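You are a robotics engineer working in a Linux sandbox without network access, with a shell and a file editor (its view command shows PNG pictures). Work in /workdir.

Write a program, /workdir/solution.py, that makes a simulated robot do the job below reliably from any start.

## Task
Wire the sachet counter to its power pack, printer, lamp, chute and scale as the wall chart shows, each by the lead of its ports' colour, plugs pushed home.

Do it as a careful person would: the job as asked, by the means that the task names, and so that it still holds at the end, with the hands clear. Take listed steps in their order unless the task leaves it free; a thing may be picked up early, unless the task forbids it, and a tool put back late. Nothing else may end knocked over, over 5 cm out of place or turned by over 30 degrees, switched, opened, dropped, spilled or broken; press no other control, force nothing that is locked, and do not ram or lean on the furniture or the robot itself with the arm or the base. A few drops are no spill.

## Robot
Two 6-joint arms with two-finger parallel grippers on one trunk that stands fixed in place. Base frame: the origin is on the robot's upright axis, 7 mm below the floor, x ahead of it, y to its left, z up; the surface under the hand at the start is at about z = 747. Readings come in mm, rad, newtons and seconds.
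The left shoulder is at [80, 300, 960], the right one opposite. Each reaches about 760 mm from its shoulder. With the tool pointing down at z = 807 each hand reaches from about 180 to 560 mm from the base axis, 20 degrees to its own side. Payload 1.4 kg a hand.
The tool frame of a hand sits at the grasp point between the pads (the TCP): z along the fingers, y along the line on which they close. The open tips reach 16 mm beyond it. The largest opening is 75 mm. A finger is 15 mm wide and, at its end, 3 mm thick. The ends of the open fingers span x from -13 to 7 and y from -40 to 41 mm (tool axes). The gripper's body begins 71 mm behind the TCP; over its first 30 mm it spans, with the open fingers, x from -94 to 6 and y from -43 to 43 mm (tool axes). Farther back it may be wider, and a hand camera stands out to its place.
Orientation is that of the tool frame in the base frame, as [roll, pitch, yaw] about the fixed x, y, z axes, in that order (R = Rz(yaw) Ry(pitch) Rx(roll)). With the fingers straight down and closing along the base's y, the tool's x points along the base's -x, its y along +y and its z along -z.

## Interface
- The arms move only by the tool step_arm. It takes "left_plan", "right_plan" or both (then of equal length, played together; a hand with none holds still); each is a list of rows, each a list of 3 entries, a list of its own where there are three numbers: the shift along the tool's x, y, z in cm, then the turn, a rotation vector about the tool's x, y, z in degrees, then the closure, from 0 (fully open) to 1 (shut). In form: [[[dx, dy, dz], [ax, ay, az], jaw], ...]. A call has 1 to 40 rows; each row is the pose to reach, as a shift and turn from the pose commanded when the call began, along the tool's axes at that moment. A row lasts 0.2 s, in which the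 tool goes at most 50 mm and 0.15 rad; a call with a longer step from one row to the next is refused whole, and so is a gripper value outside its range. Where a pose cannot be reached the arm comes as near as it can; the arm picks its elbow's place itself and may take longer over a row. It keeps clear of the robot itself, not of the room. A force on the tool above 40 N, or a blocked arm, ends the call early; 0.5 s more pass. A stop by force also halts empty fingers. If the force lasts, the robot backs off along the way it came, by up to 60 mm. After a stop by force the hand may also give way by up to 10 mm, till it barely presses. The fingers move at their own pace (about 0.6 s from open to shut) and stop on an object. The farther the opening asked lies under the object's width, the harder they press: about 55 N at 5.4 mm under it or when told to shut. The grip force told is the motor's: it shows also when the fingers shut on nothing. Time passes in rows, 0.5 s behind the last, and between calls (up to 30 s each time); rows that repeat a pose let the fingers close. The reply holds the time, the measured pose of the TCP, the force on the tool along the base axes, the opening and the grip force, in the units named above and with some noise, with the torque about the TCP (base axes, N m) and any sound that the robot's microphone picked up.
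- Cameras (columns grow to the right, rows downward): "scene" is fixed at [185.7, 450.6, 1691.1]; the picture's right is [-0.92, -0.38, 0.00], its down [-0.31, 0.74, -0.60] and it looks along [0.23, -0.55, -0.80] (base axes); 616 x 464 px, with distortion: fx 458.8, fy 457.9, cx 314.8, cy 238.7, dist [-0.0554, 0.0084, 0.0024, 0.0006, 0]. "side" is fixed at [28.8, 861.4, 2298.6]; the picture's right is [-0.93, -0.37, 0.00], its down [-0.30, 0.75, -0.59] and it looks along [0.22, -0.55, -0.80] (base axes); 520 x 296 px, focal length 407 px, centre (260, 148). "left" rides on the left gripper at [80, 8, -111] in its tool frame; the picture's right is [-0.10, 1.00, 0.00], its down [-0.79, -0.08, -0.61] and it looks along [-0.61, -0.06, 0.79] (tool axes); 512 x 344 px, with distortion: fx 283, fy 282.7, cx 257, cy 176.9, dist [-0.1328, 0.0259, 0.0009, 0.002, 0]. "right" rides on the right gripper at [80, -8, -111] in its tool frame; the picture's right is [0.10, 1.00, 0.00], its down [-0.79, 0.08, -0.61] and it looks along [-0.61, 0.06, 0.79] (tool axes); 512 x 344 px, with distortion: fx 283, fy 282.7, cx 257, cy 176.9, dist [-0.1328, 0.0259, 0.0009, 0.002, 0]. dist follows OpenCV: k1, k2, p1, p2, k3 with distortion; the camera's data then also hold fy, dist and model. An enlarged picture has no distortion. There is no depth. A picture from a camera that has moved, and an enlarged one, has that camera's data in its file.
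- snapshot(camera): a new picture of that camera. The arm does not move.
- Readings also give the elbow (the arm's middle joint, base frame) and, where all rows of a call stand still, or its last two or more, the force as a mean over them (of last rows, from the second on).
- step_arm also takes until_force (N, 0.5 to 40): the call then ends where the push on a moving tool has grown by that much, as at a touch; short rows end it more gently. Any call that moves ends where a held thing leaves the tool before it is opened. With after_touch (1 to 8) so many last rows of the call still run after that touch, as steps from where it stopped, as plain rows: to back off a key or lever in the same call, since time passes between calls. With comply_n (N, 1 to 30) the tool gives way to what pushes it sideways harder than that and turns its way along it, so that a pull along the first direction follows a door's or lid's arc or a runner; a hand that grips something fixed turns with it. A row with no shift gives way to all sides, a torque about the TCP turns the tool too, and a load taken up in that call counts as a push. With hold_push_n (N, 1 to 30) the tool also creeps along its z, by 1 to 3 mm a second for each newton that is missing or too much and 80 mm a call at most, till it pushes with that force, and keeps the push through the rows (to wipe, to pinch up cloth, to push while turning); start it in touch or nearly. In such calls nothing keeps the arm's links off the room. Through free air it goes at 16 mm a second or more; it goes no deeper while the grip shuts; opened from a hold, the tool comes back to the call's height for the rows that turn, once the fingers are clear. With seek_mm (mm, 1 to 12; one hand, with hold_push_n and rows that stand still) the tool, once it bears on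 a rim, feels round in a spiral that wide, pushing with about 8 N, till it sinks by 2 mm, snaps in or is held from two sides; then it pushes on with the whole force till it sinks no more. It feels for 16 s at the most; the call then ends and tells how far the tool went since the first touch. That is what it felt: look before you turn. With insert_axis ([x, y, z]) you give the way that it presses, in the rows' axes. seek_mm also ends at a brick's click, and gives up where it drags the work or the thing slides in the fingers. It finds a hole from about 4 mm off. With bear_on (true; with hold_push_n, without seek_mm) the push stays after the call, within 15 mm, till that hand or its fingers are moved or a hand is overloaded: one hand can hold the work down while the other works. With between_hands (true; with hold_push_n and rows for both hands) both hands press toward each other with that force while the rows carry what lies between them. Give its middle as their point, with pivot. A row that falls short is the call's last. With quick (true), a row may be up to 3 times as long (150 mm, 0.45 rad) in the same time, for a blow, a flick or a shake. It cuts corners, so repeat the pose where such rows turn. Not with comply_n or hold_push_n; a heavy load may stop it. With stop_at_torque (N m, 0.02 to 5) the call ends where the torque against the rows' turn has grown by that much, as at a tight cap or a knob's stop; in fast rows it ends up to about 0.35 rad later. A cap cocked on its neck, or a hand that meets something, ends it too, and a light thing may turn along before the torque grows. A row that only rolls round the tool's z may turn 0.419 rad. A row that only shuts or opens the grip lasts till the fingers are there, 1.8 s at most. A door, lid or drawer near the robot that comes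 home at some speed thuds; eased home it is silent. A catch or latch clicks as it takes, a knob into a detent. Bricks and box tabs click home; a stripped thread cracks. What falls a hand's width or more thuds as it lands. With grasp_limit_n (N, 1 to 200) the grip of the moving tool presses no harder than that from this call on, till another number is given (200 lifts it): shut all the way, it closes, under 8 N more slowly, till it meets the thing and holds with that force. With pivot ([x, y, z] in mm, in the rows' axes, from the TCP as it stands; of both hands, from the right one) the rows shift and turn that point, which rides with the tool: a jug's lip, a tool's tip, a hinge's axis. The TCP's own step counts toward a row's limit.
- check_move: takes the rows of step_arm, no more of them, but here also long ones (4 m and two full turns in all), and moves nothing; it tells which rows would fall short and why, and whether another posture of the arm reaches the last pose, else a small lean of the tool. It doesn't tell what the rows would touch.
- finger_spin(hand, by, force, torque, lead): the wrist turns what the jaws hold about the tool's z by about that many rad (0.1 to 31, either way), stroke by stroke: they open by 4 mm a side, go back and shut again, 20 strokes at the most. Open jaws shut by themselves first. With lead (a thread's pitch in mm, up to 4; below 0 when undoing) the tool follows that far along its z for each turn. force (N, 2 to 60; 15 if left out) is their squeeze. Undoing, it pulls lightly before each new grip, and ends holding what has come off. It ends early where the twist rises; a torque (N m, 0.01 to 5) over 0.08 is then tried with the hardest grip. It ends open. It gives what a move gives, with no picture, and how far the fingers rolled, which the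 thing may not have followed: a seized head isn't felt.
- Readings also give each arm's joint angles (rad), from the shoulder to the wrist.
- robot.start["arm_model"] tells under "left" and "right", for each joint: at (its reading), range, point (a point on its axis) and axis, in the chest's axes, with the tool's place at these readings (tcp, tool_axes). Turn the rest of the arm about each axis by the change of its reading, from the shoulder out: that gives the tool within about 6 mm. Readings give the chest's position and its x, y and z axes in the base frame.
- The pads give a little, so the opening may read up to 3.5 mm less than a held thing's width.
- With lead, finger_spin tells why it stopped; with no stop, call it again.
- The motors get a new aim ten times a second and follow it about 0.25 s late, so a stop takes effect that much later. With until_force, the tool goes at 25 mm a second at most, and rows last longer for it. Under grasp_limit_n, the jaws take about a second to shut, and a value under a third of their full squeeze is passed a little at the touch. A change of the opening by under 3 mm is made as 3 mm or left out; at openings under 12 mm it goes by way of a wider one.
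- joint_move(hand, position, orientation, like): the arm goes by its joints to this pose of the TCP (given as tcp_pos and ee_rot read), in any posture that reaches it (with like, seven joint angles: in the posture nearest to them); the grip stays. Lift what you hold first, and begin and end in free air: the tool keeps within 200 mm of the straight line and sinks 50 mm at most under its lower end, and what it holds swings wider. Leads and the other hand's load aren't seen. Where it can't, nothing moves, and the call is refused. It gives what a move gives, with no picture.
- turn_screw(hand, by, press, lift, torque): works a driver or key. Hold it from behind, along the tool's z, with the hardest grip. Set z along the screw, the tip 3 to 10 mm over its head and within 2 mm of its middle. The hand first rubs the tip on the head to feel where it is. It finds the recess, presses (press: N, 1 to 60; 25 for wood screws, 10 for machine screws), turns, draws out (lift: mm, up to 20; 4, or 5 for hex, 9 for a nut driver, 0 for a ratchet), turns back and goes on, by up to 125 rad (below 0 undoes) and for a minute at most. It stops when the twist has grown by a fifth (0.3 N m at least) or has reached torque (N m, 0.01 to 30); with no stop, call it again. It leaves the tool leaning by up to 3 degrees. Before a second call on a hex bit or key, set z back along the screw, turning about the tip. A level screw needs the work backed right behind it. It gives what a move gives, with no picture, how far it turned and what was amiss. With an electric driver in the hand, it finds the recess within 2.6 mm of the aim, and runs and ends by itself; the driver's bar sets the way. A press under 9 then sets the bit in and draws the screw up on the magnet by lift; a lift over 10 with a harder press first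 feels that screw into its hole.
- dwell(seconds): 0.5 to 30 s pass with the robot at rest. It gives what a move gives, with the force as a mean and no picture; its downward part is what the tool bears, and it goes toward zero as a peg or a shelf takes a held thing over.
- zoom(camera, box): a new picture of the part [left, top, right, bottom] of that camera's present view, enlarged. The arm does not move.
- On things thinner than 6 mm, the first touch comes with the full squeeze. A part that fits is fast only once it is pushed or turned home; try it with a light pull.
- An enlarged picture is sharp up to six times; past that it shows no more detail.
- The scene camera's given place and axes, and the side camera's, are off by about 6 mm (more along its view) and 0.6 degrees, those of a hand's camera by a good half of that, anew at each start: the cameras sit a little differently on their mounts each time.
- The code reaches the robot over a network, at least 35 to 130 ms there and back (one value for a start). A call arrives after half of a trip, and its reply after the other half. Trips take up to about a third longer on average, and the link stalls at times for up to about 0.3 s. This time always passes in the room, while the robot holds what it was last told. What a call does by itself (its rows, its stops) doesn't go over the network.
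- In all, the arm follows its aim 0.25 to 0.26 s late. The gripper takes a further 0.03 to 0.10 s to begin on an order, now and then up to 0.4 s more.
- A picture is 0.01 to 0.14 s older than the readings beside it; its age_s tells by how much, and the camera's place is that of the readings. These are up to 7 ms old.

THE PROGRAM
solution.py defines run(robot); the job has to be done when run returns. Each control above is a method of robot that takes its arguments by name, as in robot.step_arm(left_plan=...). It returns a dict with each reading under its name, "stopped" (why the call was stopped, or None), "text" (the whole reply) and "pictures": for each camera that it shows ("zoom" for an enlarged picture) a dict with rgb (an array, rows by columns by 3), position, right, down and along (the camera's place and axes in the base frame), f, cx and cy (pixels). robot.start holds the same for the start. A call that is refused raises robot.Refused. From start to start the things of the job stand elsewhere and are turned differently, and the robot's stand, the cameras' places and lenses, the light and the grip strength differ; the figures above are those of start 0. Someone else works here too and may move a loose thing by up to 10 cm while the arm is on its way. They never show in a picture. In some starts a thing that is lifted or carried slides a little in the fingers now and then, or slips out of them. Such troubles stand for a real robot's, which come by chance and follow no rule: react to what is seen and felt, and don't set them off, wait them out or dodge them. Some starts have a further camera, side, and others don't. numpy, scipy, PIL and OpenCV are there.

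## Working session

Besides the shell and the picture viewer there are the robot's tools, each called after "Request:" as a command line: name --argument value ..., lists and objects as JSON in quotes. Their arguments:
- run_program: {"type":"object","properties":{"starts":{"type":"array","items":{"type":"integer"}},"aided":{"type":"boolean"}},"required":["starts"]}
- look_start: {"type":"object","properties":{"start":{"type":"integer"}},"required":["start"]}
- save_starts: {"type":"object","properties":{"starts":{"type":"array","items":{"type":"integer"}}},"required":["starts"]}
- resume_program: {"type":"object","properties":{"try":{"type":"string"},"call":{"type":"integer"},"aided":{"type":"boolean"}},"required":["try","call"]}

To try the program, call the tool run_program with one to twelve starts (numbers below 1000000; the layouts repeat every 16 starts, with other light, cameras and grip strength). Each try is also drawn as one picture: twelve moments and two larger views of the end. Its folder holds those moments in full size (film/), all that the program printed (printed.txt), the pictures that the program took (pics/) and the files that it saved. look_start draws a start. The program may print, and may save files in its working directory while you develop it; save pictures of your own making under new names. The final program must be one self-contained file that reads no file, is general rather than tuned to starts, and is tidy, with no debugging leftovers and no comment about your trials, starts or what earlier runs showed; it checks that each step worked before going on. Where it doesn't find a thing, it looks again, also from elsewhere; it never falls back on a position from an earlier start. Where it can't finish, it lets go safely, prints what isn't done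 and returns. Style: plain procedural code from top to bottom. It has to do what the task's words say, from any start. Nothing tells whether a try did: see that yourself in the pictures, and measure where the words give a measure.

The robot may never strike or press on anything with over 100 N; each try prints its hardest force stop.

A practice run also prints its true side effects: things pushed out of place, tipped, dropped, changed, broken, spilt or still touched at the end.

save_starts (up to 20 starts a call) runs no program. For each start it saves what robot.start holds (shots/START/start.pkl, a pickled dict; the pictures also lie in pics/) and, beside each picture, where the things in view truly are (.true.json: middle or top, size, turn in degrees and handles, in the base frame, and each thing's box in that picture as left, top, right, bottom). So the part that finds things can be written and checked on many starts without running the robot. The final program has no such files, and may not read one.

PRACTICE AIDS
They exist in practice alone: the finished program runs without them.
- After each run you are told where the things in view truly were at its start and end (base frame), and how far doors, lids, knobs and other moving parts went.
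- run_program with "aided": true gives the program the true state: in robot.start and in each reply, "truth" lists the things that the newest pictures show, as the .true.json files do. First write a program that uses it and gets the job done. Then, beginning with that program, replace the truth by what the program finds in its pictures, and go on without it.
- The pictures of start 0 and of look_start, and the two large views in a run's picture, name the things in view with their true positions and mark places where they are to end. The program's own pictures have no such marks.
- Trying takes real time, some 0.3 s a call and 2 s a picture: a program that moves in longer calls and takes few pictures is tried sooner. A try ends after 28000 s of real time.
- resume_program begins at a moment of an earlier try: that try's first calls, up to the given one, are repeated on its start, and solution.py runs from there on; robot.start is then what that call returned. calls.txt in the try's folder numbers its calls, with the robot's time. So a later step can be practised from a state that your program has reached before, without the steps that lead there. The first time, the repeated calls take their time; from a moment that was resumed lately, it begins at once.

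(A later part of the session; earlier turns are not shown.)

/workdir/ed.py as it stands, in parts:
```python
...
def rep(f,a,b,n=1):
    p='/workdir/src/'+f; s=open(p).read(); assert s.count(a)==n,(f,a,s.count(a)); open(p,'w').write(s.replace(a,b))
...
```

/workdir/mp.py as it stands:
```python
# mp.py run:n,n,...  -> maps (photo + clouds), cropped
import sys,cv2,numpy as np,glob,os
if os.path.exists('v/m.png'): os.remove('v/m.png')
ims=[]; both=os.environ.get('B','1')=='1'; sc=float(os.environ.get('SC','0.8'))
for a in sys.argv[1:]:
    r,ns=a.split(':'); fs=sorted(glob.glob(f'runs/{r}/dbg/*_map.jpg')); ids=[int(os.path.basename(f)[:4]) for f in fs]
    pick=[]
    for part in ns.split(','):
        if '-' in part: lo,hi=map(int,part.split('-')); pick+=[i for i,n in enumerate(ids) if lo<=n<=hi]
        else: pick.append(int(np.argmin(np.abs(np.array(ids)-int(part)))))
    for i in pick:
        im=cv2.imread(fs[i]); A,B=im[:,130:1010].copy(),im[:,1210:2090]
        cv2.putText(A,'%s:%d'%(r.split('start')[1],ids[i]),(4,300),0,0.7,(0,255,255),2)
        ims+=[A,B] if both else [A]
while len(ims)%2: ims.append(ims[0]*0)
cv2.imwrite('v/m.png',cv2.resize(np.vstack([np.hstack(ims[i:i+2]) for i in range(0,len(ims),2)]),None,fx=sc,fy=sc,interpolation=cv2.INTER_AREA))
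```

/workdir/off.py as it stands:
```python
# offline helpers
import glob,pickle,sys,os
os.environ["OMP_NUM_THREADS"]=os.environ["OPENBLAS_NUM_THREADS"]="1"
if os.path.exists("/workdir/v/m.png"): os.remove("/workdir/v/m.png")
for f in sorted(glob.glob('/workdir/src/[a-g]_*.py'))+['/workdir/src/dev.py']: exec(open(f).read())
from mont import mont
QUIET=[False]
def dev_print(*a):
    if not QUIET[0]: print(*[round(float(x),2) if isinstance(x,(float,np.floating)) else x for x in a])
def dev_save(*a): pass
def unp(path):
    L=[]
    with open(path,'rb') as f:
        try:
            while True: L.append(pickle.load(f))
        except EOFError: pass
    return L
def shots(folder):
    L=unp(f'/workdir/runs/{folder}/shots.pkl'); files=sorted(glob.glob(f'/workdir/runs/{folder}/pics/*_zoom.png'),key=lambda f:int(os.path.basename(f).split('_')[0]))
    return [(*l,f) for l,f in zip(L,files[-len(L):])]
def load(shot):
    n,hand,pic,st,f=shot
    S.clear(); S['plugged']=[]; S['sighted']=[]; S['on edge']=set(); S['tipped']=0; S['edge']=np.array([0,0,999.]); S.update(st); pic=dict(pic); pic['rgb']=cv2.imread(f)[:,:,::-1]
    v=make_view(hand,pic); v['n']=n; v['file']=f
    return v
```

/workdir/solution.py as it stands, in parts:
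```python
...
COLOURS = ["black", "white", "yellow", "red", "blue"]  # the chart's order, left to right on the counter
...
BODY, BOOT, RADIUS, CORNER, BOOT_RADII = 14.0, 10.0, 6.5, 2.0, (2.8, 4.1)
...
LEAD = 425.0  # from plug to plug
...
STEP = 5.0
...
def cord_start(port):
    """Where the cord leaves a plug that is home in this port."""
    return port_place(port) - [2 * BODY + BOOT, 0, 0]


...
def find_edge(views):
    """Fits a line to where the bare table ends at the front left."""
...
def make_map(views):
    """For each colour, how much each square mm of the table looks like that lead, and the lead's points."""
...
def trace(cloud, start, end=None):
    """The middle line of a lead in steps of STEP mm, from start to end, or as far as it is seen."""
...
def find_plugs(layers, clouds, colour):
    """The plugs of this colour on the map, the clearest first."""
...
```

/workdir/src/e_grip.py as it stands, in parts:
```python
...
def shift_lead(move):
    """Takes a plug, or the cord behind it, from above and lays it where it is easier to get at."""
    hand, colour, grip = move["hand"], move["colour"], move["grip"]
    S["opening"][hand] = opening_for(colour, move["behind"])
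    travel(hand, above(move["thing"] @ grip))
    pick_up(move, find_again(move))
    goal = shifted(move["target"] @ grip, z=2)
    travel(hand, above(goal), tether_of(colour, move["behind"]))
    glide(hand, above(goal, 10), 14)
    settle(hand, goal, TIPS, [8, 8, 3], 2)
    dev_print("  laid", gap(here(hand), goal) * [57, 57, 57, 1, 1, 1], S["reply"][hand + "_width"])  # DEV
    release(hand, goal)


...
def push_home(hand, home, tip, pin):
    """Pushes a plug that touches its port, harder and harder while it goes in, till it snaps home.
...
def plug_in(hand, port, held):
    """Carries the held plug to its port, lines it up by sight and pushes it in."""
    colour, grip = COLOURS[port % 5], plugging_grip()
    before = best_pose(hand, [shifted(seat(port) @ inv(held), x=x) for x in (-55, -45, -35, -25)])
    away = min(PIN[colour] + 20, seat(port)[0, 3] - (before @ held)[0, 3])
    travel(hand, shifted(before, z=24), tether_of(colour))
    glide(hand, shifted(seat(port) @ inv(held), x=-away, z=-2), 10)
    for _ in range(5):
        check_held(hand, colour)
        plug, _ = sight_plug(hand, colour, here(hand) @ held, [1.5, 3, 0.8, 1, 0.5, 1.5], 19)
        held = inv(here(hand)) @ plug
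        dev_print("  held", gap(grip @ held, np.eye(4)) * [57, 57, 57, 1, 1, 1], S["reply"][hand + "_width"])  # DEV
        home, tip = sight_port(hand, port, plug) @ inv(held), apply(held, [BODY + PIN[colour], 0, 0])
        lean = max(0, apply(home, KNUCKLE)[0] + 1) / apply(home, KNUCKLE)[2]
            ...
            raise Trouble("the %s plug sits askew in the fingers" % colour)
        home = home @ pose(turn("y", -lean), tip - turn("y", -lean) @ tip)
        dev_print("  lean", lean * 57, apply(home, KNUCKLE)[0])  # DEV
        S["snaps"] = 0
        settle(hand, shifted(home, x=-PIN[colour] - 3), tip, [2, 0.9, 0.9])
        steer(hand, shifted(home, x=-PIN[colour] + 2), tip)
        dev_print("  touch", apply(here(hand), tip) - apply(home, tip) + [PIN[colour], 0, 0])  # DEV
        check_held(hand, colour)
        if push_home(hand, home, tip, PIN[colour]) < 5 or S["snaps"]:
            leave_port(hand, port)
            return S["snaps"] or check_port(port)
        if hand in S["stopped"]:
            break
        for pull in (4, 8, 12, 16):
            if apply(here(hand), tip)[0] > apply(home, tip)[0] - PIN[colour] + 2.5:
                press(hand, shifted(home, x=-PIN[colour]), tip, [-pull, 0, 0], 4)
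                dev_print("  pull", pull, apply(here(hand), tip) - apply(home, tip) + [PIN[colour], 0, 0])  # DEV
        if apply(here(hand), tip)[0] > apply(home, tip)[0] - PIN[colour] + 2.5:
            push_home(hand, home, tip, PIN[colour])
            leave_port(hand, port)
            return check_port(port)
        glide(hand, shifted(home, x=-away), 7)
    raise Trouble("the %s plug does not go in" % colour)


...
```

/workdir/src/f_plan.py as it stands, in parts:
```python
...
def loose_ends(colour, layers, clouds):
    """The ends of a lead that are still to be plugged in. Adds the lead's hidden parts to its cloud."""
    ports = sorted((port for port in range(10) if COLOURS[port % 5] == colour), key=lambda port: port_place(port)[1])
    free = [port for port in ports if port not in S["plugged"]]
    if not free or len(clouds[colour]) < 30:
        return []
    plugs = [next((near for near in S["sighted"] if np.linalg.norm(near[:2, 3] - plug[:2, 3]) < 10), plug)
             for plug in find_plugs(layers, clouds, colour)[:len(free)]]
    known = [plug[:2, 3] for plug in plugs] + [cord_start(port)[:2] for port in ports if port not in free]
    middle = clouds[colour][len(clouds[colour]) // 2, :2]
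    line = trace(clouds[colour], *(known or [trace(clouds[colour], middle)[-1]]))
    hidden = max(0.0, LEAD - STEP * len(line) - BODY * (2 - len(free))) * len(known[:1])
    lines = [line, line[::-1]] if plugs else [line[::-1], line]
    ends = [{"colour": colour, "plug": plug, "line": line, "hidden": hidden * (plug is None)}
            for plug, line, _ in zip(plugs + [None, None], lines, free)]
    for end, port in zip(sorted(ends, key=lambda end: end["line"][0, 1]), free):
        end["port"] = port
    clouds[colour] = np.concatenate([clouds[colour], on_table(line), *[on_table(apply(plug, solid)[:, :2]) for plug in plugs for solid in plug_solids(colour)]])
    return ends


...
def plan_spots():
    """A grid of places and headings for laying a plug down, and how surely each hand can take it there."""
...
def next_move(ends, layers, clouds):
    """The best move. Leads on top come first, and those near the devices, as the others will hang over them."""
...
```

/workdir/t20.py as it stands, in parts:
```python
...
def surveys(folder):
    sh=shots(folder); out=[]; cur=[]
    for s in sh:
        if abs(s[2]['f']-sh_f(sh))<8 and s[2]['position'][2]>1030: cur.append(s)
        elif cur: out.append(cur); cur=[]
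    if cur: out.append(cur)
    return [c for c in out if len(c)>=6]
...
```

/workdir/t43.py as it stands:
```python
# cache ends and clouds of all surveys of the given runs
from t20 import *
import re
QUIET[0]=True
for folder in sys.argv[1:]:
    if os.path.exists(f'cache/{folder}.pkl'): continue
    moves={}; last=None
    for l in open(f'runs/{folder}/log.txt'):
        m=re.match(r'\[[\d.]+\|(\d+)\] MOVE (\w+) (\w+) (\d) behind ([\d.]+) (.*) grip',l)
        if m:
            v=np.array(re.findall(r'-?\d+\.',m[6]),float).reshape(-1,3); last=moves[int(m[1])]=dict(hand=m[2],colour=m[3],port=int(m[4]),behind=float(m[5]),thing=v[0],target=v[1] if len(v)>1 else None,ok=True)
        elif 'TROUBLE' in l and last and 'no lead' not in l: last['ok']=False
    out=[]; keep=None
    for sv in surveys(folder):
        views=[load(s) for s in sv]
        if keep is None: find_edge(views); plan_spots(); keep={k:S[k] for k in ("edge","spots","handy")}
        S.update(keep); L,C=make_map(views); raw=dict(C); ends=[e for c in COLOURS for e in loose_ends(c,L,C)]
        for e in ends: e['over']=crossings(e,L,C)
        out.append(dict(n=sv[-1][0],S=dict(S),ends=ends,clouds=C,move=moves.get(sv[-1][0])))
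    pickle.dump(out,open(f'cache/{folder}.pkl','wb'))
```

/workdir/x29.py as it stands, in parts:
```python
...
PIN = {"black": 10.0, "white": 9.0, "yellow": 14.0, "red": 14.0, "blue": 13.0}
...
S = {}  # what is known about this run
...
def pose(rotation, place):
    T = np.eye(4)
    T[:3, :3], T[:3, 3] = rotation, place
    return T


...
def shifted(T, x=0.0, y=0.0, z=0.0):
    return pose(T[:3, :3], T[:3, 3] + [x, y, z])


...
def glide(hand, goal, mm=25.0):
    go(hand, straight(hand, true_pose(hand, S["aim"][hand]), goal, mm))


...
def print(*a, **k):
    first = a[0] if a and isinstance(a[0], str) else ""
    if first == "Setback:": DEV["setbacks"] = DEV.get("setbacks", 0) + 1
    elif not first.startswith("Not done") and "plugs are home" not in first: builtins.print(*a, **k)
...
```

```bash
cd /workdir && python3 - <<'E'
from ed import *
rep('e_grip.py','''        if push_home(hand, home, tip, PIN[colour]) < 5 or S["snaps"]:
''','''        short = push_home(hand, home, tip, PIN[colour])
        if short < 5 or S["snaps"]:
''')
rep('e_grip.py','''        glide(hand, shifted(home, x=-away), 7)
''','''        glide(hand, shifted(home, x=-away), 7)
        held = held @ pose(np.eye(3), [0.8 * np.clip(short - PIN[colour], -5, 6), 0, 0])
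''')
rep('e_grip.py','''    """Carries the held plug to its port, lines it up by sight and pushes it in."""
''','''    """Carries the held plug to its port, lines it up by sight and pushes it in.

    A push that misses the hole tells by touch how far ahead the plug sits in the fingers.
    """
''')
rep('e_grip.py','''    goal = shifted(move["target"] @ grip, z=2)
''','''    goal = shifted(move["target"] @ grip, z=2 + 6 * abs(grip[2, 1]) + 10 * (hand in S["stopped"]))
''')
E
cat > t53.py <<'E'
# suspicious lead traces in all surveys
import pickle,glob,sys,numpy as np,collections
for f in sorted(glob.glob('cache/%s.pkl'%sys.argv[1])):
    out=[]; D=pickle.load(open(f,'rb'))
    for d in D:
        for c in ("black","white","yellow","red","blue"):
            E=[e for e in d['ends'] if e['colour']==c]
            if not E: continue
            L=5*len(E[0]['line'])+(14 if len(E)==1 else 0); k=sum(e['plug'] is None for e in E)
            if k==0 and (L<340 or L>480): out.append('%d%s%d'%(d['n'],c[:3],L))
            elif k and E[0]['hidden']+E[-1]['hidden']<20: out.append('%d%s?'%(d['n'],c[:3]))
    print(f[7:-4],len(D),' '.join(out)[:200])
E
(python3 t43.py 028_start{17,22,23,24,26,28} & python3 t43.py 028_start{31,37,41,59,75,20}; wait) 2>&1 | tail -3; python3 t53.py '028*'
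```

```text
    if os.path.exists("/workdir/v/m.png"): os.remove("/workdir/v/m.png")
                                           ~~~~~~~~~^^^^^^^^^^^^^^^^^^^^
FileNotFoundError: [Errno 2] No such file or directory: '/workdir/v/m.png'
28_start17 18 100bla? 140bla? 177bla? 264bla? 313bla? 388bla? 527bla? 581bla? 624bla? 696bla?
28_start22 16 272whi? 326whi?
28_start23 16 185blu?
28_start24 26 97bla? 186bla? 221bla?
28_start26 16 323blu?
28_start28 17 
```

```bash
cd /workdir && (python3 t43.py 028_start{31,37,41,59} & sleep 5; python3 t43.py 028_start{75,20}; wait) 2>&1 | tail -3; python3 t53.py '028*' | tail -12;  B=1 SC=0.6 python3 mp.py 028_start17:100,624 028_start22:272 028_start24:97
```

```text
28_start17 18 100bla? 140bla? 177bla? 264bla? 313bla? 388bla? 527bla? 581bla? 624bla? 696bla?
28_start20 60 103whi185 208whi170 244whi265 399whi205 827whi? 1452red? 1972red? 2201red? 2279red?
28_start22 16 272whi? 326whi?
28_start23 16 185blu?
28_start24 26 97bla? 186bla? 221bla?
28_start26 16 323blu?
28_start28 17 
28_start31 20 140bla? 191bla? 275bla? 317bla? 366bla? 405bla? 405blu? 455bla?
28_start37 16 
28_start41 20 506whi?
28_start59 25 626whi234
28_start75 23 333whi?
```

View /workdir/v/m.png

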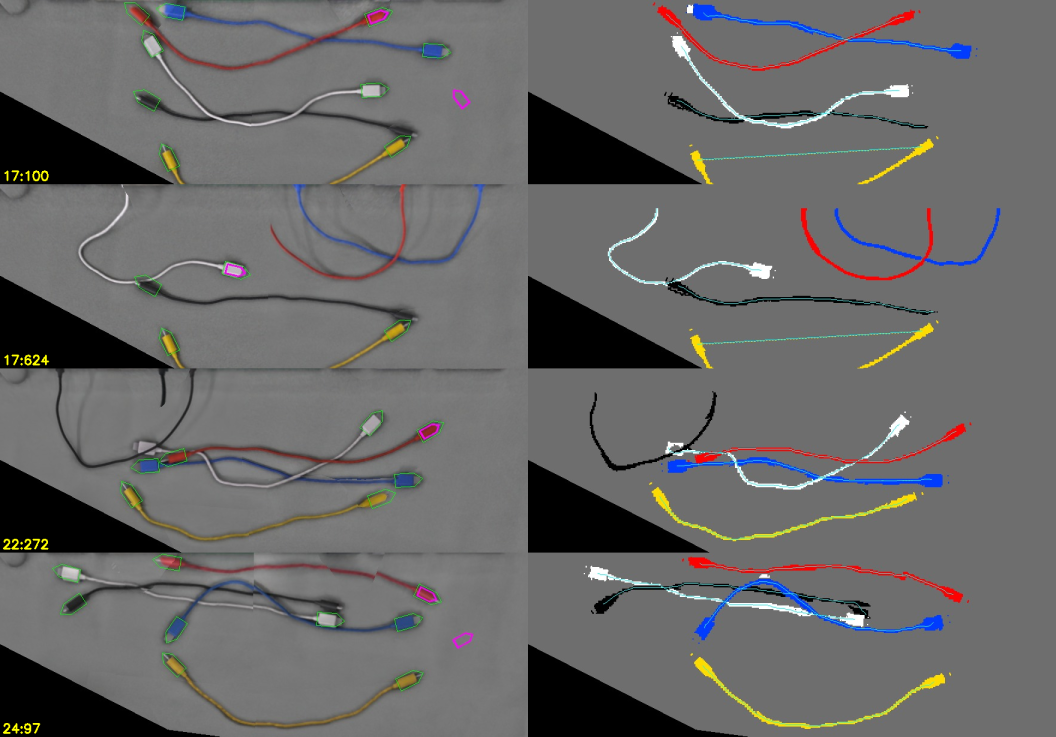

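```bash
cd /workdir && python3 - <<'E'
from ed import *
rep('f_plan.py','''    plugs = [next((near for near in S["sighted"] if np.linalg.norm(near[:2, 3] - plug[:2, 3]) < 10), plug)
             for plug in find_plugs(layers, clouds, colour)[:len(free)]]
    known = [plug[:2, 3] for plug in plugs] + [cord_start(port)[:2] for port in ports if port not in free]
    middle = clouds[colour][len(clouds[colour]) // 2, :2]
    line = trace(clouds[colour], *(known or [trace(clouds[colour], middle)[-1]]))
    hidden = max(0.0, LEAD - STEP * len(line) - BODY * (2 - len(free))) * len(known[:1])
''','''    seen = [next((near for near in S["sighted"] if np.linalg.norm(near[:2, 3] - plug[:2, 3]) < 10), plug)
            for plug in find_plugs(layers, clouds, colour)[:4]]
    middle, readings = clouds[colour][len(clouds[colour]) // 2, :2], []
    for plugs in itertools.combinations(seen, min(len(seen), len(free))):
        known = [plug[:2, 3] for plug in plugs] + [cord_start(port)[:2] for port in ports if port not in free]
        readings.append((list(plugs), trace(clouds[colour], *(known or [trace(clouds[colour], middle)[-1]]))))
    plugs, line = max(readings, key=lambda reading: min(STEP * len(reading[1]), 0.7 * LEAD))
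    hidden = max(0.0, LEAD - STEP * len(line) - BODY * (2 - len(free))) * len(known[:1])
''')
E
sed -i 's/^if os.path.exists("\/workdir\/v\/m.png"): os.remove("\/workdir\/v\/m.png")/os.system("rm -f \/workdir\/v\/m.png")/' off.py
cat > t54.py <<'E'
from t20 import *
QUIET[0]=True
for a in sys.argv[1:]:
    folder,ns=a.split(':')
    for sv in surveys(folder):
        if sv[-1][0] in map(int,ns.split(',')):
            views=[load(s) for s in sv]
            if 'spots' not in S: find_edge(views); plan_spots()
            L,C=make_map(views); ends=[e for c in COLOURS for e in loose_ends(c,L,C)]; m=next_move(ends,L,C)
            print(sv[-1][0],[(e['colour'][:3],e['port'],*e['line'][0].round().astype(int),5*len(e['line'])) for e in ends if e['colour']=='white'],m['colour'],m['port'],m['behind'],m['target'] is None,round(m['cost']))
E
python3 t54.py 028_start20:103,208,244,399 028_start59:415,508,626; cat src/[a-f]_*.py src/dev.py > solution.py; python3 lint.py; rm -rf src_031; cp -r src src_031
```

```text
103 [('whi', 1, -84, -181, 440), ('whi', 6, -99, 222, 440)] black 5 0 True 129
208 [('whi', 1, -84, -180, 440), ('whi', 6, -104, 221, 440)] red 8 0 False 110
244 [('whi', 1, -85, -185, 440), ('whi', 6, -103, 220, 440)] red 8 0 True 2
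399 [('whi', 1, -86, -183, 435), ('whi', 6, -102, 223, 435)] red 8 0 True 1
415 [('whi', 1, -118, -203, 435), ('whi', 6, -87, 201, 435)] red 3 0 True 35
508 [('whi', 1, -123, -86, 400)] red 8 60.0 False 114
626 [('whi', 1, -111, 61, 220)] red 3 0 False 123
unused {'time'}
```

Request:
run_program --starts '[200,201,202,203,204,205,206,207,208,209,210,211]' --aided true

```text
start 200: the program ran to its end; ended at 1158 s after 985 calls; force stops 0; side effects: none; picture: runs/031_start200/film.png
truly, at the start (base frame, mm): black lead middle [398.0, 79.0, 742.0]; black plug middle [350.0, 282.0, 745.0], turned 43.0 degrees; black plug middle [396.0, -135.0, 745.0], turned 174.0 degrees; white lead middle [383.0, 79.0, 741.0]; white plug middle [396.0, 294.0, 745.0], turned -3.0 degrees; white plug middle [371.0, -136.0, 745.0], turned 177.0 degrees; yellow lead middle [218.0, -87.0, 742.0]; yellow plug middle [269.0, 107.0, 745.0], turned -38.0 degrees; yellow plug middle [289.0, -280.0, 745.0], turned -152.0 degrees; red lead middle [451.0, -81.0, 742.0]; red plug middle [438.0, 136.0, 745.0], turned 0.0 degrees; red plug middle [432.0, -293.0, 745.0], turned 158.0 degrees; blue lead middle [381.0, -59.0, 744.0]; blue plug middle [328.0, 112.0, 746.0], turned 61.0 degrees; blue plug middle [382.0, -265.0, 745.0], turned -162.0 degrees; large check weight middle [420.0, 395.0, 771.0], turned 7.0 degrees
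truly, at the end (base frame, mm): black lead middle [330.0, 196.0, 759.0]; black plug middle [421.0, 307.0, 779.0], turned -83.0 degrees; black plug middle [445.0, 110.0, 779.0], turned -83.0 degrees; white lead middle [334.0, 131.0, 756.0]; white plug middle [433.0, 206.0, 778.0], turned -88.0 degrees; white plug middle [451.0, 61.0, 779.0], turned -83.0 degrees; yellow lead middle [363.0, -93.0, 759.0]; yellow plug middle [459.0, 11.0, 779.0], turned -83.0 degrees; yellow plug middle [480.0, -158.0, 779.0], turned -83.0 degrees; red lead middle [373.0, -153.0, 757.0]; red plug middle [466.0, -38.0, 779.0], turned -83.0 degrees; red plug middle [490.0, -244.0, 779.0], turned -83.0 degrees; blue lead middle [395.0, -237.0, 762.0]; blue plug middle [471.0, -88.0, 779.0], turned -82.0 degrees; blue plug middle [504.0, -361.0, 779.0], turned -84.0 degrees; large check weight middle [420.0, 395.0, 771.0], turned 7.0 degrees
home 10 plugged 10 setbacks 0

start 201: the program ran to its end; ended at 1237 s after 998 calls; force stops 0; side effects: none; picture: runs/031_start201/film.png
truly, at the start (base frame, mm): black lead middle [373.0, 165.0, 738.0]; black plug middle [377.0, 362.0, 742.0], turned 36.0 degrees; black plug middle [297.0, -33.0, 742.0], turned 162.0 degrees; white lead middle [398.0, 125.0, 740.0]; white plug middle [448.0, 331.0, 742.0], turned -12.0 degrees; white plug middle [427.0, -74.0, 742.0], turned -138.0 degrees; yellow lead middle [283.0, 36.0, 738.0]; yellow plug middle [305.0, 247.0, 742.0], turned -8.0 degrees; yellow plug middle [357.0, -152.0, 742.0], turned -134.0 degrees; red lead middle [485.0, 174.0, 739.0]; red plug middle [482.0, 388.0, 742.0], turned 1.0 degrees; red plug middle [429.0, -29.0, 742.0], turned 152.0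 degrees; blue lead middle [489.0, 42.0, 738.0]; blue plug middle [468.0, 258.0, 742.0], turned 6.0 degrees; blue plug middle [510.0, -175.0, 742.0], turned -174.0 degrees; large check weight middle [476.0, 524.0, 768.0], turned 6.0 degrees
truly, at the end (base frame, mm): black lead middle [381.0, 329.0, 756.0]; black plug middle [475.0, 436.0, 775.0], turned -84.0 degrees; black plug middle [494.0, 239.0, 775.0], turned -84.0 degrees; white lead middle [383.0, 260.0, 754.0]; white plug middle [485.0, 333.0, 775.0], turned -85.0 degrees; white plug middle [499.0, 188.0, 775.0], turned -84.0 degrees; yellow lead middle [406.0, 42.0, 755.0]; yellow plug middle [507.0, 139.0, 776.0], turned -85.0 degrees; yellow plug middle [523.0, -30.0, 776.0], turned -84.0 degrees; red lead middle [416.0, -17.0, 754.0]; red plug middle [512.0, 89.0, 776.0], turned -85.0 degrees; red plug middle [532.0, -117.0, 776.0], turned -84.0 degrees; blue lead middle [437.0, -106.0, 757.0]; blue plug middle [516.0, 40.0, 776.0], turned -84.0 degrees; blue plug middle [543.0, -234.0, 776.0], turned -85.0 degrees; large check weight middle [476.0, 524.0, 768.0], turned 6.0 degrees
home 10 plugged 10 setbacks 0

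start 202: the program ran to its end; ended at 929 s after 788 calls; force stops 0; side effects: none; picture: runs/031_start202/film.png
truly, at the start (base frame, mm): black lead middle [276.0, 40.0, 736.0]; black plug middle [308.0, 248.0, 737.0], turned -15.0 degrees; black plug middle [330.0, -157.0, 738.0], turned -142.0 degrees; white lead middle [460.0, 3.0, 734.0]; white plug middle [481.0, 214.0, 737.0], turned 18.0 degrees; white plug middle [459.0, -211.0, 737.0], turned -171.0 degrees; yellow lead middle [269.0, 5.0, 733.0]; yellow plug middle [268.0, 220.0, 737.0], turned -12.0 degrees; yellow plug middle [267.0, -210.0, 737.0], turned 170.0 degrees; red lead middle [440.0, 142.0, 733.0]; red plug middle [413.0, 355.0, 737.0], turned 16.0 degrees; red plug middle [408.0, -70.0, 737.0], turned 161.0 degrees; blue lead middle [358.0, -20.0, 733.0]; blue plug middle [368.0, 197.0, 737.0], turned -3.0 degrees; blue plug middle [348.0, -237.0, 737.0], turned 177.0 degrees
truly, at the end (base frame, mm): black lead middle [401.0, 287.0, 751.0]; black plug middle [511.0, 380.0, 770.0], turned -92.0 degrees; black plug middle [500.0, 182.0, 771.0], turned -93.0 degrees; white lead middle [392.0, 210.0, 750.0]; white plug middle [505.0, 277.0, 771.0], turned -93.0 degrees; white plug middle [497.0, 132.0, 771.0], turned -92.0 degrees; yellow lead middle [382.0, 5.0, 750.0]; yellow plug middle [497.0, 82.0, 771.0], turned -93.0 degrees; yellow plug middle [488.0, -87.0, 771.0], turned -93.0 degrees; red lead middle [385.0, -74.0, 748.0]; red plug middle [494.0, 32.0, 771.0], turned -93.0 degrees; red plug middle [482.0, -174.0, 771.0], turned -93.0 degrees; blue lead middle [391.0, -150.0, 752.0]; blue plug middle [491.0, -18.0, 770.0], turned -92.0 degrees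; blue plug middle [476.0, -292.0, 771.0], turned -94.0 degrees; large check weight middle [525.0, 467.0, 763.0], turned -3.0 degrees
home 10 plugged 10 setbacks 0

start 203: the program ran to its end; ended at 1181 s after 946 calls; force stops 0; side effects: none; picture: runs/031_start203/film.png
truly, at the start (base frame, mm): black lead middle [384.0, 93.0, 746.0]; black plug middle [364.0, 287.0, 749.0], turned -18.0 degrees; black plug middle [351.0, -115.0, 750.0], turned 157.0 degrees; white lead middle [438.0, 28.0, 745.0]; white plug middle [438.0, 221.0, 750.0], turned -29.0 degrees; white plug middle [419.0, -183.0, 749.0], turned 162.0 degrees; yellow lead middle [281.0, -45.0, 745.0]; yellow plug middle [254.0, 169.0, 749.0], turned -11.0 degrees; yellow plug middle [312.0, -260.0, 749.0], turned -170.0 degrees; red lead middle [503.0, -73.0, 745.0]; red plug middle [506.0, 145.0, 749.0], turned -1.0 degrees; red plug middle [501.0, -291.0, 749.0], turned 178.0 degrees; blue lead middle [380.0, -7.0, 746.0]; blue plug middle [408.0, 208.0, 750.0], turned -12.0 degrees; blue plug middle [374.0, -224.0, 749.0], turned -180.0 degrees; large check weight middle [511.0, 410.0, 775.0], turned 2.0 degrees
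truly, at the end (base frame, mm): black lead middle [423.0, 198.0, 770.0]; black plug middle [504.0, 321.0, 782.0], turned -86.0 degrees; black plug middle [512.0, 124.0, 783.0], turned 92.0 degrees; white lead middle [423.0, 178.0, 765.0]; white plug middle [508.0, 219.0, 783.0], turned 93.0 degrees; white plug middle [513.0, 74.0, 782.0], turned 92.0 degrees; yellow lead middle [409.0, -65.0, 762.0]; yellow plug middle [517.0, 24.0, 783.0], turned -88.0 degrees; yellow plug middle [521.0, -146.0, 783.0], turned -88.0 degrees; red lead middle [417.0, -131.0, 761.0]; red plug middle [519.0, -26.0, 783.0], turned -88.0 degrees; red plug middle [525.0, -233.0, 783.0], turned -88.0 degrees; blue lead middle [431.0, -212.0, 763.0]; blue plug middle [520.0, -76.0, 782.0], turned -88.0 degrees; blue plug middle [528.0, -351.0, 782.0], turned -89.0 degrees; large check weight middle [511.0, 410.0, 775.0], turned 2.0 degrees
home 10 plugged 10 setbacks 1

start 204: the program ran to its end; ended at 1276 s after 1107 calls; force stops 0; side effects: none; picture: runs/031_start204/film.png
truly, at the start (base frame, mm): black lead middle [342.0, 70.0, 749.0]; black plug middle [375.0, 283.0, 752.0], turned -9.0 degrees; black plug middle [308.0, -143.0, 752.0], turned 171.0 degrees; white lead middle [406.0, -111.0, 748.0]; white plug middle [390.0, 103.0, 752.0], turned 8.0 degrees; white plug middle [387.0, -325.0, 752.0], turned 171.0 degrees; yellow lead middle [270.0, -100.0, 748.0]; yellow plug middle [269.0, 115.0, 752.0], turned -12.0 degrees; yellow plug middle [293.0, -314.0, 752.0], turned 178.0 degrees; red lead middle [452.0, -95.0, 748.0]; red plug middle [431.0, 116.0, 752.0], turned 27.0 degrees; red plug middle [409.0, -304.0, 752.0], turned 161.0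 degrees; blue lead middle [348.0, -20.0, 750.0]; blue plug middle [306.0, 181.0, 752.0], turned 22.0 degrees; blue plug middle [347.0, -230.0, 752.0], turned 174.0 degrees; large check weight middle [461.0, 370.0, 777.0], turned 3.0 degrees
truly, at the end (base frame, mm): black lead middle [357.0, 177.0, 767.0]; black plug middle [456.0, 282.0, 785.0], turned -87.0 degrees; black plug middle [466.0, 84.0, 785.0], turned -87.0 degrees; white lead middle [358.0, 121.0, 768.0]; white plug middle [461.0, 179.0, 785.0], turned -88.0 degrees; white plug middle [469.0, 34.0, 785.0], turned -85.0 degrees; yellow lead middle [370.0, -119.0, 765.0]; yellow plug middle [474.0, -16.0, 785.0], turned -87.0 degrees; yellow plug middle [482.0, -185.0, 785.0], turned -87.0 degrees; red lead middle [378.0, -168.0, 765.0]; red plug middle [477.0, -65.0, 785.0], turned -87.0 degrees; red plug middle [487.0, -272.0, 785.0], turned -87.0 degrees; blue lead middle [400.0, -269.0, 773.0]; blue plug middle [479.0, -115.0, 785.0], turned 93.0 degrees; blue plug middle [493.0, -390.0, 785.0], turned 92.0 degrees; large check weight middle [461.0, 370.0, 777.0], turned 3.0 degrees
home 10 plugged 10 setbacks 0

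start 205: the program ran to its end; ended at 899 s after 770 calls; force stops 1, the hardest at 40 N; side effects: none; picture: runs/031_start205/film.png
truly, at the start (base frame, mm): black lead middle [317.0, 108.0, 739.0]; black plug middle [268.0, 310.0, 743.0], turned 28.0 degrees; black plug middle [315.0, -105.0, 743.0], turned -177.0 degrees; white lead middle [382.0, 210.0, 739.0]; white plug middle [305.0, 409.0, 743.0], turned 17.0 degrees; white plug middle [402.0, 6.0, 743.0], turned 164.0 degrees; yellow lead middle [272.0, 1.0, 739.0]; yellow plug middle [227.0, 214.0, 743.0], turned 8.0 degrees; yellow plug middle [306.0, -214.0, 743.0], turned -171.0 degrees; red lead middle [439.0, 50.0, 739.0]; red plug middle [418.0, 266.0, 743.0], turned 14.0 degrees; red plug middle [434.0, -168.0, 743.0], turned -179.0 degrees; blue lead middle [343.0, -3.0, 739.0]; blue plug middle [341.0, 211.0, 743.0], turned 2.0 degrees; blue plug middle [413.0, -196.0, 743.0], turned -137.0 degrees; large check weight middle [432.0, 499.0, 769.0], turned 6.0 degrees
truly, at the end (base frame, mm): black lead middle [339.0, 300.0, 757.0]; black plug middle [432.0, 410.0, 776.0], turned -84.0 degrees; black plug middle [454.0, 213.0, 776.0], turned -84.0 degrees; white lead middle [342.0, 227.0, 755.0]; white plug middle [443.0, 308.0, 776.0], turned -84.0 degrees; white plug middle [459.0, 163.0, 776.0], turned -83.0 degrees; yellow lead middle [366.0, 22.0, 757.0]; yellow plug middle [467.0, 114.0, 777.0], turned -84.0 degrees; yellow plug middle [485.0, -55.0, 777.0], turned -85.0 degrees; red lead middle [378.0, -48.0, 755.0]; red plug middle [472.0, 64.0, 777.0], turned -84.0 degrees; red plug middle [494.0, -142.0, 777.0], turned -84.0 degrees; blue lead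 middle [399.0, -132.0, 760.0]; blue plug middle [477.0, 14.0, 776.0], turned -84.0 degrees; blue plug middle [507.0, -259.0, 777.0], turned -84.0 degrees; large check weight middle [432.0, 499.0, 769.0], turned 6.0 degrees
home 10 plugged 10 setbacks 0

start 206: the program ran to its end; ended at 1363 s after 1138 calls; force stops 0; side effects: none; picture: runs/031_start206/film.png
truly, at the start (base frame, mm): black lead middle [405.0, 67.0, 749.0]; black plug middle [353.0, 261.0, 751.0], turned -23.0 degrees; black plug middle [416.0, -135.0, 751.0], turned 157.0 degrees; white lead middle [348.0, -17.0, 747.0]; white plug middle [366.0, 198.0, 751.0], turned -5.0 degrees; white plug middle [334.0, -232.0, 751.0], turned 177.0 degrees; yellow lead middle [308.0, -97.0, 747.0]; yellow plug middle [284.0, 119.0, 751.0], turned 9.0 degrees; yellow plug middle [328.0, -315.0, 751.0], turned -174.0 degrees; red lead middle [440.0, -95.0, 747.0]; red plug middle [479.0, 118.0, 751.0], turned -10.0 degrees; red plug middle [359.0, -293.0, 751.0], turned 145.0 degrees; blue lead middle [346.0, -70.0, 749.0]; blue plug middle [315.0, 129.0, 752.0], turned 29.0 degrees; blue plug middle [244.0, -235.0, 751.0], turned 117.0 degrees; large check weight middle [530.0, 343.0, 776.0], turned -9.0 degrees
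truly, at the end (base frame, mm): black lead middle [392.0, 184.0, 765.0]; black plug middle [507.0, 258.0, 785.0], turned -99.0 degrees; black plug middle [477.0, 62.0, 784.0], turned -100.0 degrees; white lead middle [372.0, 106.0, 764.0]; white plug middle [491.0, 156.0, 784.0], turned -99.0 degrees; white plug middle [469.0, 13.0, 784.0], turned -99.0 degrees; yellow lead middle [376.0, -111.0, 775.0]; yellow plug middle [463.0, -37.0, 784.0], turned -98.0 degrees; yellow plug middle [437.0, -205.0, 784.0], turned -100.0 degrees; red lead middle [337.0, -182.0, 763.0]; red plug middle [456.0, -86.0, 784.0], turned -99.0 degrees; red plug middle [423.0, -291.0, 784.0], turned -99.0 degrees; blue lead middle [340.0, -248.0, 769.0]; blue plug middle [448.0, -136.0, 785.0], turned -100.0 degrees; blue plug middle [405.0, -407.0, 784.0], turned -100.0 degrees; large check weight middle [530.0, 343.0, 776.0], turned -9.0 degrees
home 10 plugged 10 setbacks 2

start 207: the program ran to its end; ended at 1203 s after 1066 calls; force stops 0; side effects: none; picture: runs/031_start207/film.png
truly, at the start (base frame, mm): black lead middle [319.0, 50.0, 750.0]; black plug middle [342.0, 263.0, 752.0], turned -2.0 degrees; black plug middle [328.0, -162.0, 752.0], turned -163.0 degrees; white lead middle [405.0, -115.0, 748.0]; white plug middle [366.0, 94.0, 752.0], turned 11.0 degrees; white plug middle [377.0, -320.0, 752.0], turned 157.0 degrees; yellow lead middle [246.0, -88.0, 748.0]; yellow plug middle [282.0, 119.0, 752.0], turned -28.0 degrees; yellow plug middle [303.0, -290.0, 752.0], turned -142.0 degrees; red lead middle [454.0, -89.0, 748.0]; red plug middle [430.0, 127.0, 752.0], turned 6.0 degrees; red plug middle [452.0, -305.0, 752.0], turned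 171.0 degrees; blue lead middle [325.0, -53.0, 749.0]; blue plug middle [286.0, 160.0, 754.0], turned 14.0 degrees; blue plug middle [342.0, -270.0, 752.0], turned -179.0 degrees; large check weight middle [464.0, 374.0, 777.0], turned 3.0 degrees
truly, at the end (base frame, mm): black lead middle [359.0, 182.0, 765.0]; black plug middle [459.0, 286.0, 785.0], turned -88.0 degrees; black plug middle [469.0, 88.0, 785.0], turned -87.0 degrees; white lead middle [361.0, 123.0, 764.0]; white plug middle [464.0, 183.0, 785.0], turned -87.0 degrees; white plug middle [472.0, 38.0, 785.0], turned -87.0 degrees; yellow lead middle [371.0, -100.0, 766.0]; yellow plug middle [477.0, -12.0, 786.0], turned -87.0 degrees; yellow plug middle [486.0, -182.0, 785.0], turned -87.0 degrees; red lead middle [380.0, -171.0, 763.0]; red plug middle [480.0, -62.0, 785.0], turned -87.0 degrees; red plug middle [489.0, -269.0, 785.0], turned -87.0 degrees; blue lead middle [397.0, -257.0, 768.0]; blue plug middle [482.0, -112.0, 785.0], turned -86.0 degrees; blue plug middle [496.0, -386.0, 785.0], turned -87.0 degrees; large check weight middle [464.0, 374.0, 777.0], turned 3.0 degrees
home 10 plugged 10 setbacks 0

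start 208: the program ran to its end; ended at 1333 s after 1156 calls; force stops 0; side effects: none; picture: runs/031_start208/film.png
truly, at the start (base frame, mm): black lead middle [291.0, 24.0, 750.0]; black plug middle [366.0, 216.0, 753.0], turned -2.0 degrees; black plug middle [212.0, -173.0, 753.0], turned 161.0 degrees; white lead middle [375.0, 27.0, 749.0]; white plug middle [389.0, 238.0, 753.0], turned 11.0 degrees; white plug middle [320.0, -181.0, 753.0], turned 169.0 degrees; yellow lead middle [230.0, -98.0, 750.0]; yellow plug middle [274.0, 112.0, 753.0], turned 3.0 degrees; yellow plug middle [181.0, -308.0, 753.0], turned 180.0 degrees; red lead middle [397.0, -138.0, 749.0]; red plug middle [445.0, 74.0, 753.0], turned -13.0 degrees; red plug middle [375.0, -354.0, 753.0], turned -180.0 degrees; blue lead middle [286.0, -120.0, 749.0]; blue plug middle [343.0, 85.0, 753.0], turned -8.0 degrees; blue plug middle [281.0, -327.0, 753.0], turned -162.0 degrees; large check weight middle [531.0, 323.0, 779.0], turned -12.0 degrees
truly, at the end (base frame, mm): black lead middle [393.0, 179.0, 766.0]; black plug middle [503.0, 239.0, 786.0], turned -101.0 degrees; black plug middle [464.0, 45.0, 787.0], turned -102.0 degrees; white lead middle [373.0, 113.0, 764.0]; white plug middle [483.0, 138.0, 787.0], turned -102.0 degrees; white plug middle [453.0, -4.0, 786.0], turned -102.0 degrees; yellow lead middle [333.0, -96.0, 766.0]; yellow plug middle [446.0, -54.0, 787.0], turned -102.0 degrees; yellow plug middle [412.0, -221.0, 787.0], turned -101.0 degrees; red lead middle [313.0, -183.0, 765.0]; red plug middle [436.0, -103.0, 787.0], turned -101.0 degrees; red plug middle [393.0, -305.0, 787.0], turned -102.0 degrees; blue lead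 middle [306.0, -268.0, 770.0]; blue plug middle [425.0, -152.0, 787.0], turned -101.0 degrees; blue plug middle [370.0, -421.0, 787.0], turned -103.0 degrees; large check weight middle [531.0, 323.0, 779.0], turned -12.0 degrees
home 10 plugged 10 setbacks 0

start 209: the program ran to its end; ended at 1093 s after 889 calls; force stops 0; side effects: none; picture: runs/031_start209/film.png
truly, at the start (base frame, mm): black lead middle [346.0, -53.0, 735.0]; black plug middle [353.0, 159.0, 738.0], turned -21.0 degrees; black plug middle [335.0, -267.0, 738.0], turned 167.0 degrees; white lead middle [366.0, -12.0, 737.0]; white plug middle [447.0, 159.0, 738.0], turned -53.0 degrees; white plug middle [399.0, -209.0, 738.0], turned -175.0 degrees; yellow lead middle [226.0, -67.0, 731.0]; yellow plug middle [265.0, 119.0, 738.0], turned -61.0 degrees; yellow plug middle [311.0, -257.0, 738.0], turned -143.0 degrees; red lead middle [455.0, -9.0, 736.0]; red plug middle [497.0, 183.0, 738.0], turned -39.0 degrees; red plug middle [525.0, -208.0, 738.0], turned -155.0 degrees; blue lead middle [490.0, -92.0, 735.0]; blue plug middle [508.0, 125.0, 738.0], turned -5.0 degrees; blue plug middle [472.0, -308.0, 738.0], turned 175.0 degrees; large check weight middle [506.0, 395.0, 764.0], turned 4.0 degrees
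truly, at the end (base frame, mm): black lead middle [406.0, 203.0, 755.0]; black plug middle [503.0, 306.0, 772.0], turned 94.0 degrees; black plug middle [517.0, 109.0, 772.0], turned 94.0 degrees; white lead middle [405.0, 130.0, 749.0]; white plug middle [510.0, 204.0, 772.0], turned -86.0 degrees; white plug middle [520.0, 59.0, 771.0], turned -87.0 degrees; yellow lead middle [423.0, -93.0, 752.0]; yellow plug middle [527.0, 9.0, 772.0], turned -86.0 degrees; yellow plug middle [539.0, -160.0, 772.0], turned -86.0 degrees; red lead middle [433.0, -150.0, 750.0]; red plug middle [530.0, -41.0, 772.0], turned -86.0 degrees; red plug middle [545.0, -247.0, 772.0], turned -86.0 degrees; blue lead middle [460.0, -247.0, 750.0]; blue plug middle [533.0, -91.0, 771.0], turned -85.0 degrees; blue plug middle [553.0, -365.0, 772.0], turned -87.0 degrees; large check weight middle [506.0, 395.0, 764.0], turned 4.0 degrees
home 10 plugged 10 setbacks 0

start 210: the program ran to its end; ended at 1258 s after 1027 calls; force stops 0; side effects: none; picture: runs/031_start210/film.png
truly, at the start (base frame, mm): black lead middle [414.0, 50.0, 742.0]; black plug middle [360.0, 251.0, 746.0], turned 32.0 degrees; black plug middle [403.0, -163.0, 746.0], turned 171.0 degrees; white lead middle [454.0, -104.0, 742.0]; white plug middle [450.0, 110.0, 746.0], turned -4.0 degrees; white plug middle [468.0, -317.0, 746.0], turned 178.0 degrees; yellow lead middle [198.0, -87.0, 742.0]; yellow plug middle [252.0, 112.0, 746.0], turned -27.0 degrees; yellow plug middle [266.0, -274.0, 746.0], turned -144.0 degrees; red lead middle [468.0, -16.0, 744.0]; red plug middle [483.0, 201.0, 746.0], turned -1.0 degrees; red plug middle [426.0, -229.0, 746.0], turned 162.0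 degrees; blue lead middle [358.0, -74.0, 742.0]; blue plug middle [402.0, 131.0, 746.0], turned -6.0 degrees; blue plug middle [397.0, -270.0, 746.0], turned -147.0 degrees; large check weight middle [490.0, 376.0, 771.0], turned -1.0 degrees
truly, at the end (base frame, mm): black lead middle [372.0, 190.0, 761.0]; black plug middle [479.0, 288.0, 780.0], turned -91.0 degrees; black plug middle [475.0, 90.0, 780.0], turned -91.0 degrees; white lead middle [366.0, 118.0, 758.0]; white plug middle [477.0, 185.0, 779.0], turned -92.0 degrees; white plug middle [474.0, 40.0, 779.0], turned -91.0 degrees; yellow lead middle [365.0, -99.0, 759.0]; yellow plug middle [475.0, -10.0, 779.0], turned -91.0 degrees; yellow plug middle [472.0, -180.0, 779.0], turned -91.0 degrees; red lead middle [367.0, -167.0, 757.0]; red plug middle [473.0, -60.0, 779.0], turned -91.0 degrees; red plug middle [470.0, -267.0, 779.0], turned -91.0 degrees; blue lead middle [380.0, -253.0, 761.0]; blue plug middle [473.0, -110.0, 780.0], turned -90.0 degrees; blue plug middle [466.0, -384.0, 779.0], turned -93.0 degrees; large check weight middle [490.0, 376.0, 771.0], turned -1.0 degrees
home 10 plugged 10 setbacks 0

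start 211: the program ran to its end; ended at 1163 s after 950 calls; force stops 0; side effects: none; picture: runs/031_start211/film.png
truly, at the start (base frame, mm): black lead middle [333.0, 90.0, 744.0]; black plug middle [360.0, 301.0, 746.0], turned -11.0 degrees; black plug middle [369.0, -117.0, 746.0], turned -155.0 degrees; white lead middle [404.0, -65.0, 742.0]; white plug middle [380.0, 145.0, 746.0], turned 21.0 degrees; white plug middle [371.0, -276.0, 746.0], turned 169.0 degrees; yellow lead middle [260.0, -65.0, 742.0]; yellow plug middle [211.0, 146.0, 746.0], turned 10.0 degrees; yellow plug middle [276.0, -278.0, 746.0], turned 171.0 degrees; red lead middle [433.0, 51.0, 742.0]; red plug middle [424.0, 264.0, 746.0], turned -9.0 degrees; red plug middle [472.0, -162.0, 746.0], turned -173.0 degrees; blue lead middle [312.0, -58.0, 742.0]; blue plug middle [299.0, 155.0, 746.0], turned 18.0 degrees; blue plug middle [301.0, -275.0, 746.0], turned 179.0 degrees; large check weight middle [460.0, 400.0, 771.0], turned 2.0 degrees
truly, at the end (base frame, mm): black lead middle [355.0, 209.0, 759.0]; black plug middle [455.0, 312.0, 779.0], turned -88.0 degrees; black plug middle [463.0, 114.0, 779.0], turned -87.0 degrees; white lead middle [355.0, 155.0, 759.0]; white plug middle [458.0, 211.0, 779.0], turned -92.0 degrees; white plug middle [465.0, 64.0, 780.0], turned -87.0 degrees; yellow lead middle [363.0, -71.0, 759.0]; yellow plug middle [469.0, 14.0, 779.0], turned -88.0 degrees; yellow plug middle [476.0, -156.0, 779.0], turned -87.0 degrees; red lead middle [372.0, -147.0, 761.0]; red plug middle [471.0, -36.0, 779.0], turned 92.0 degrees; red plug middle [480.0, -242.0, 779.0], turned 92.0 degrees; blue lead middle [386.0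, -225.0, 763.0]; blue plug middle [472.0, -86.0, 780.0], turned -88.0 degrees; blue plug middle [485.0, -360.0, 779.0], turned -88.0 degrees; large check weight middle [460.0, 400.0, 771.0], turned 2.0 degrees
home 10 plugged 10 setbacks 0
```

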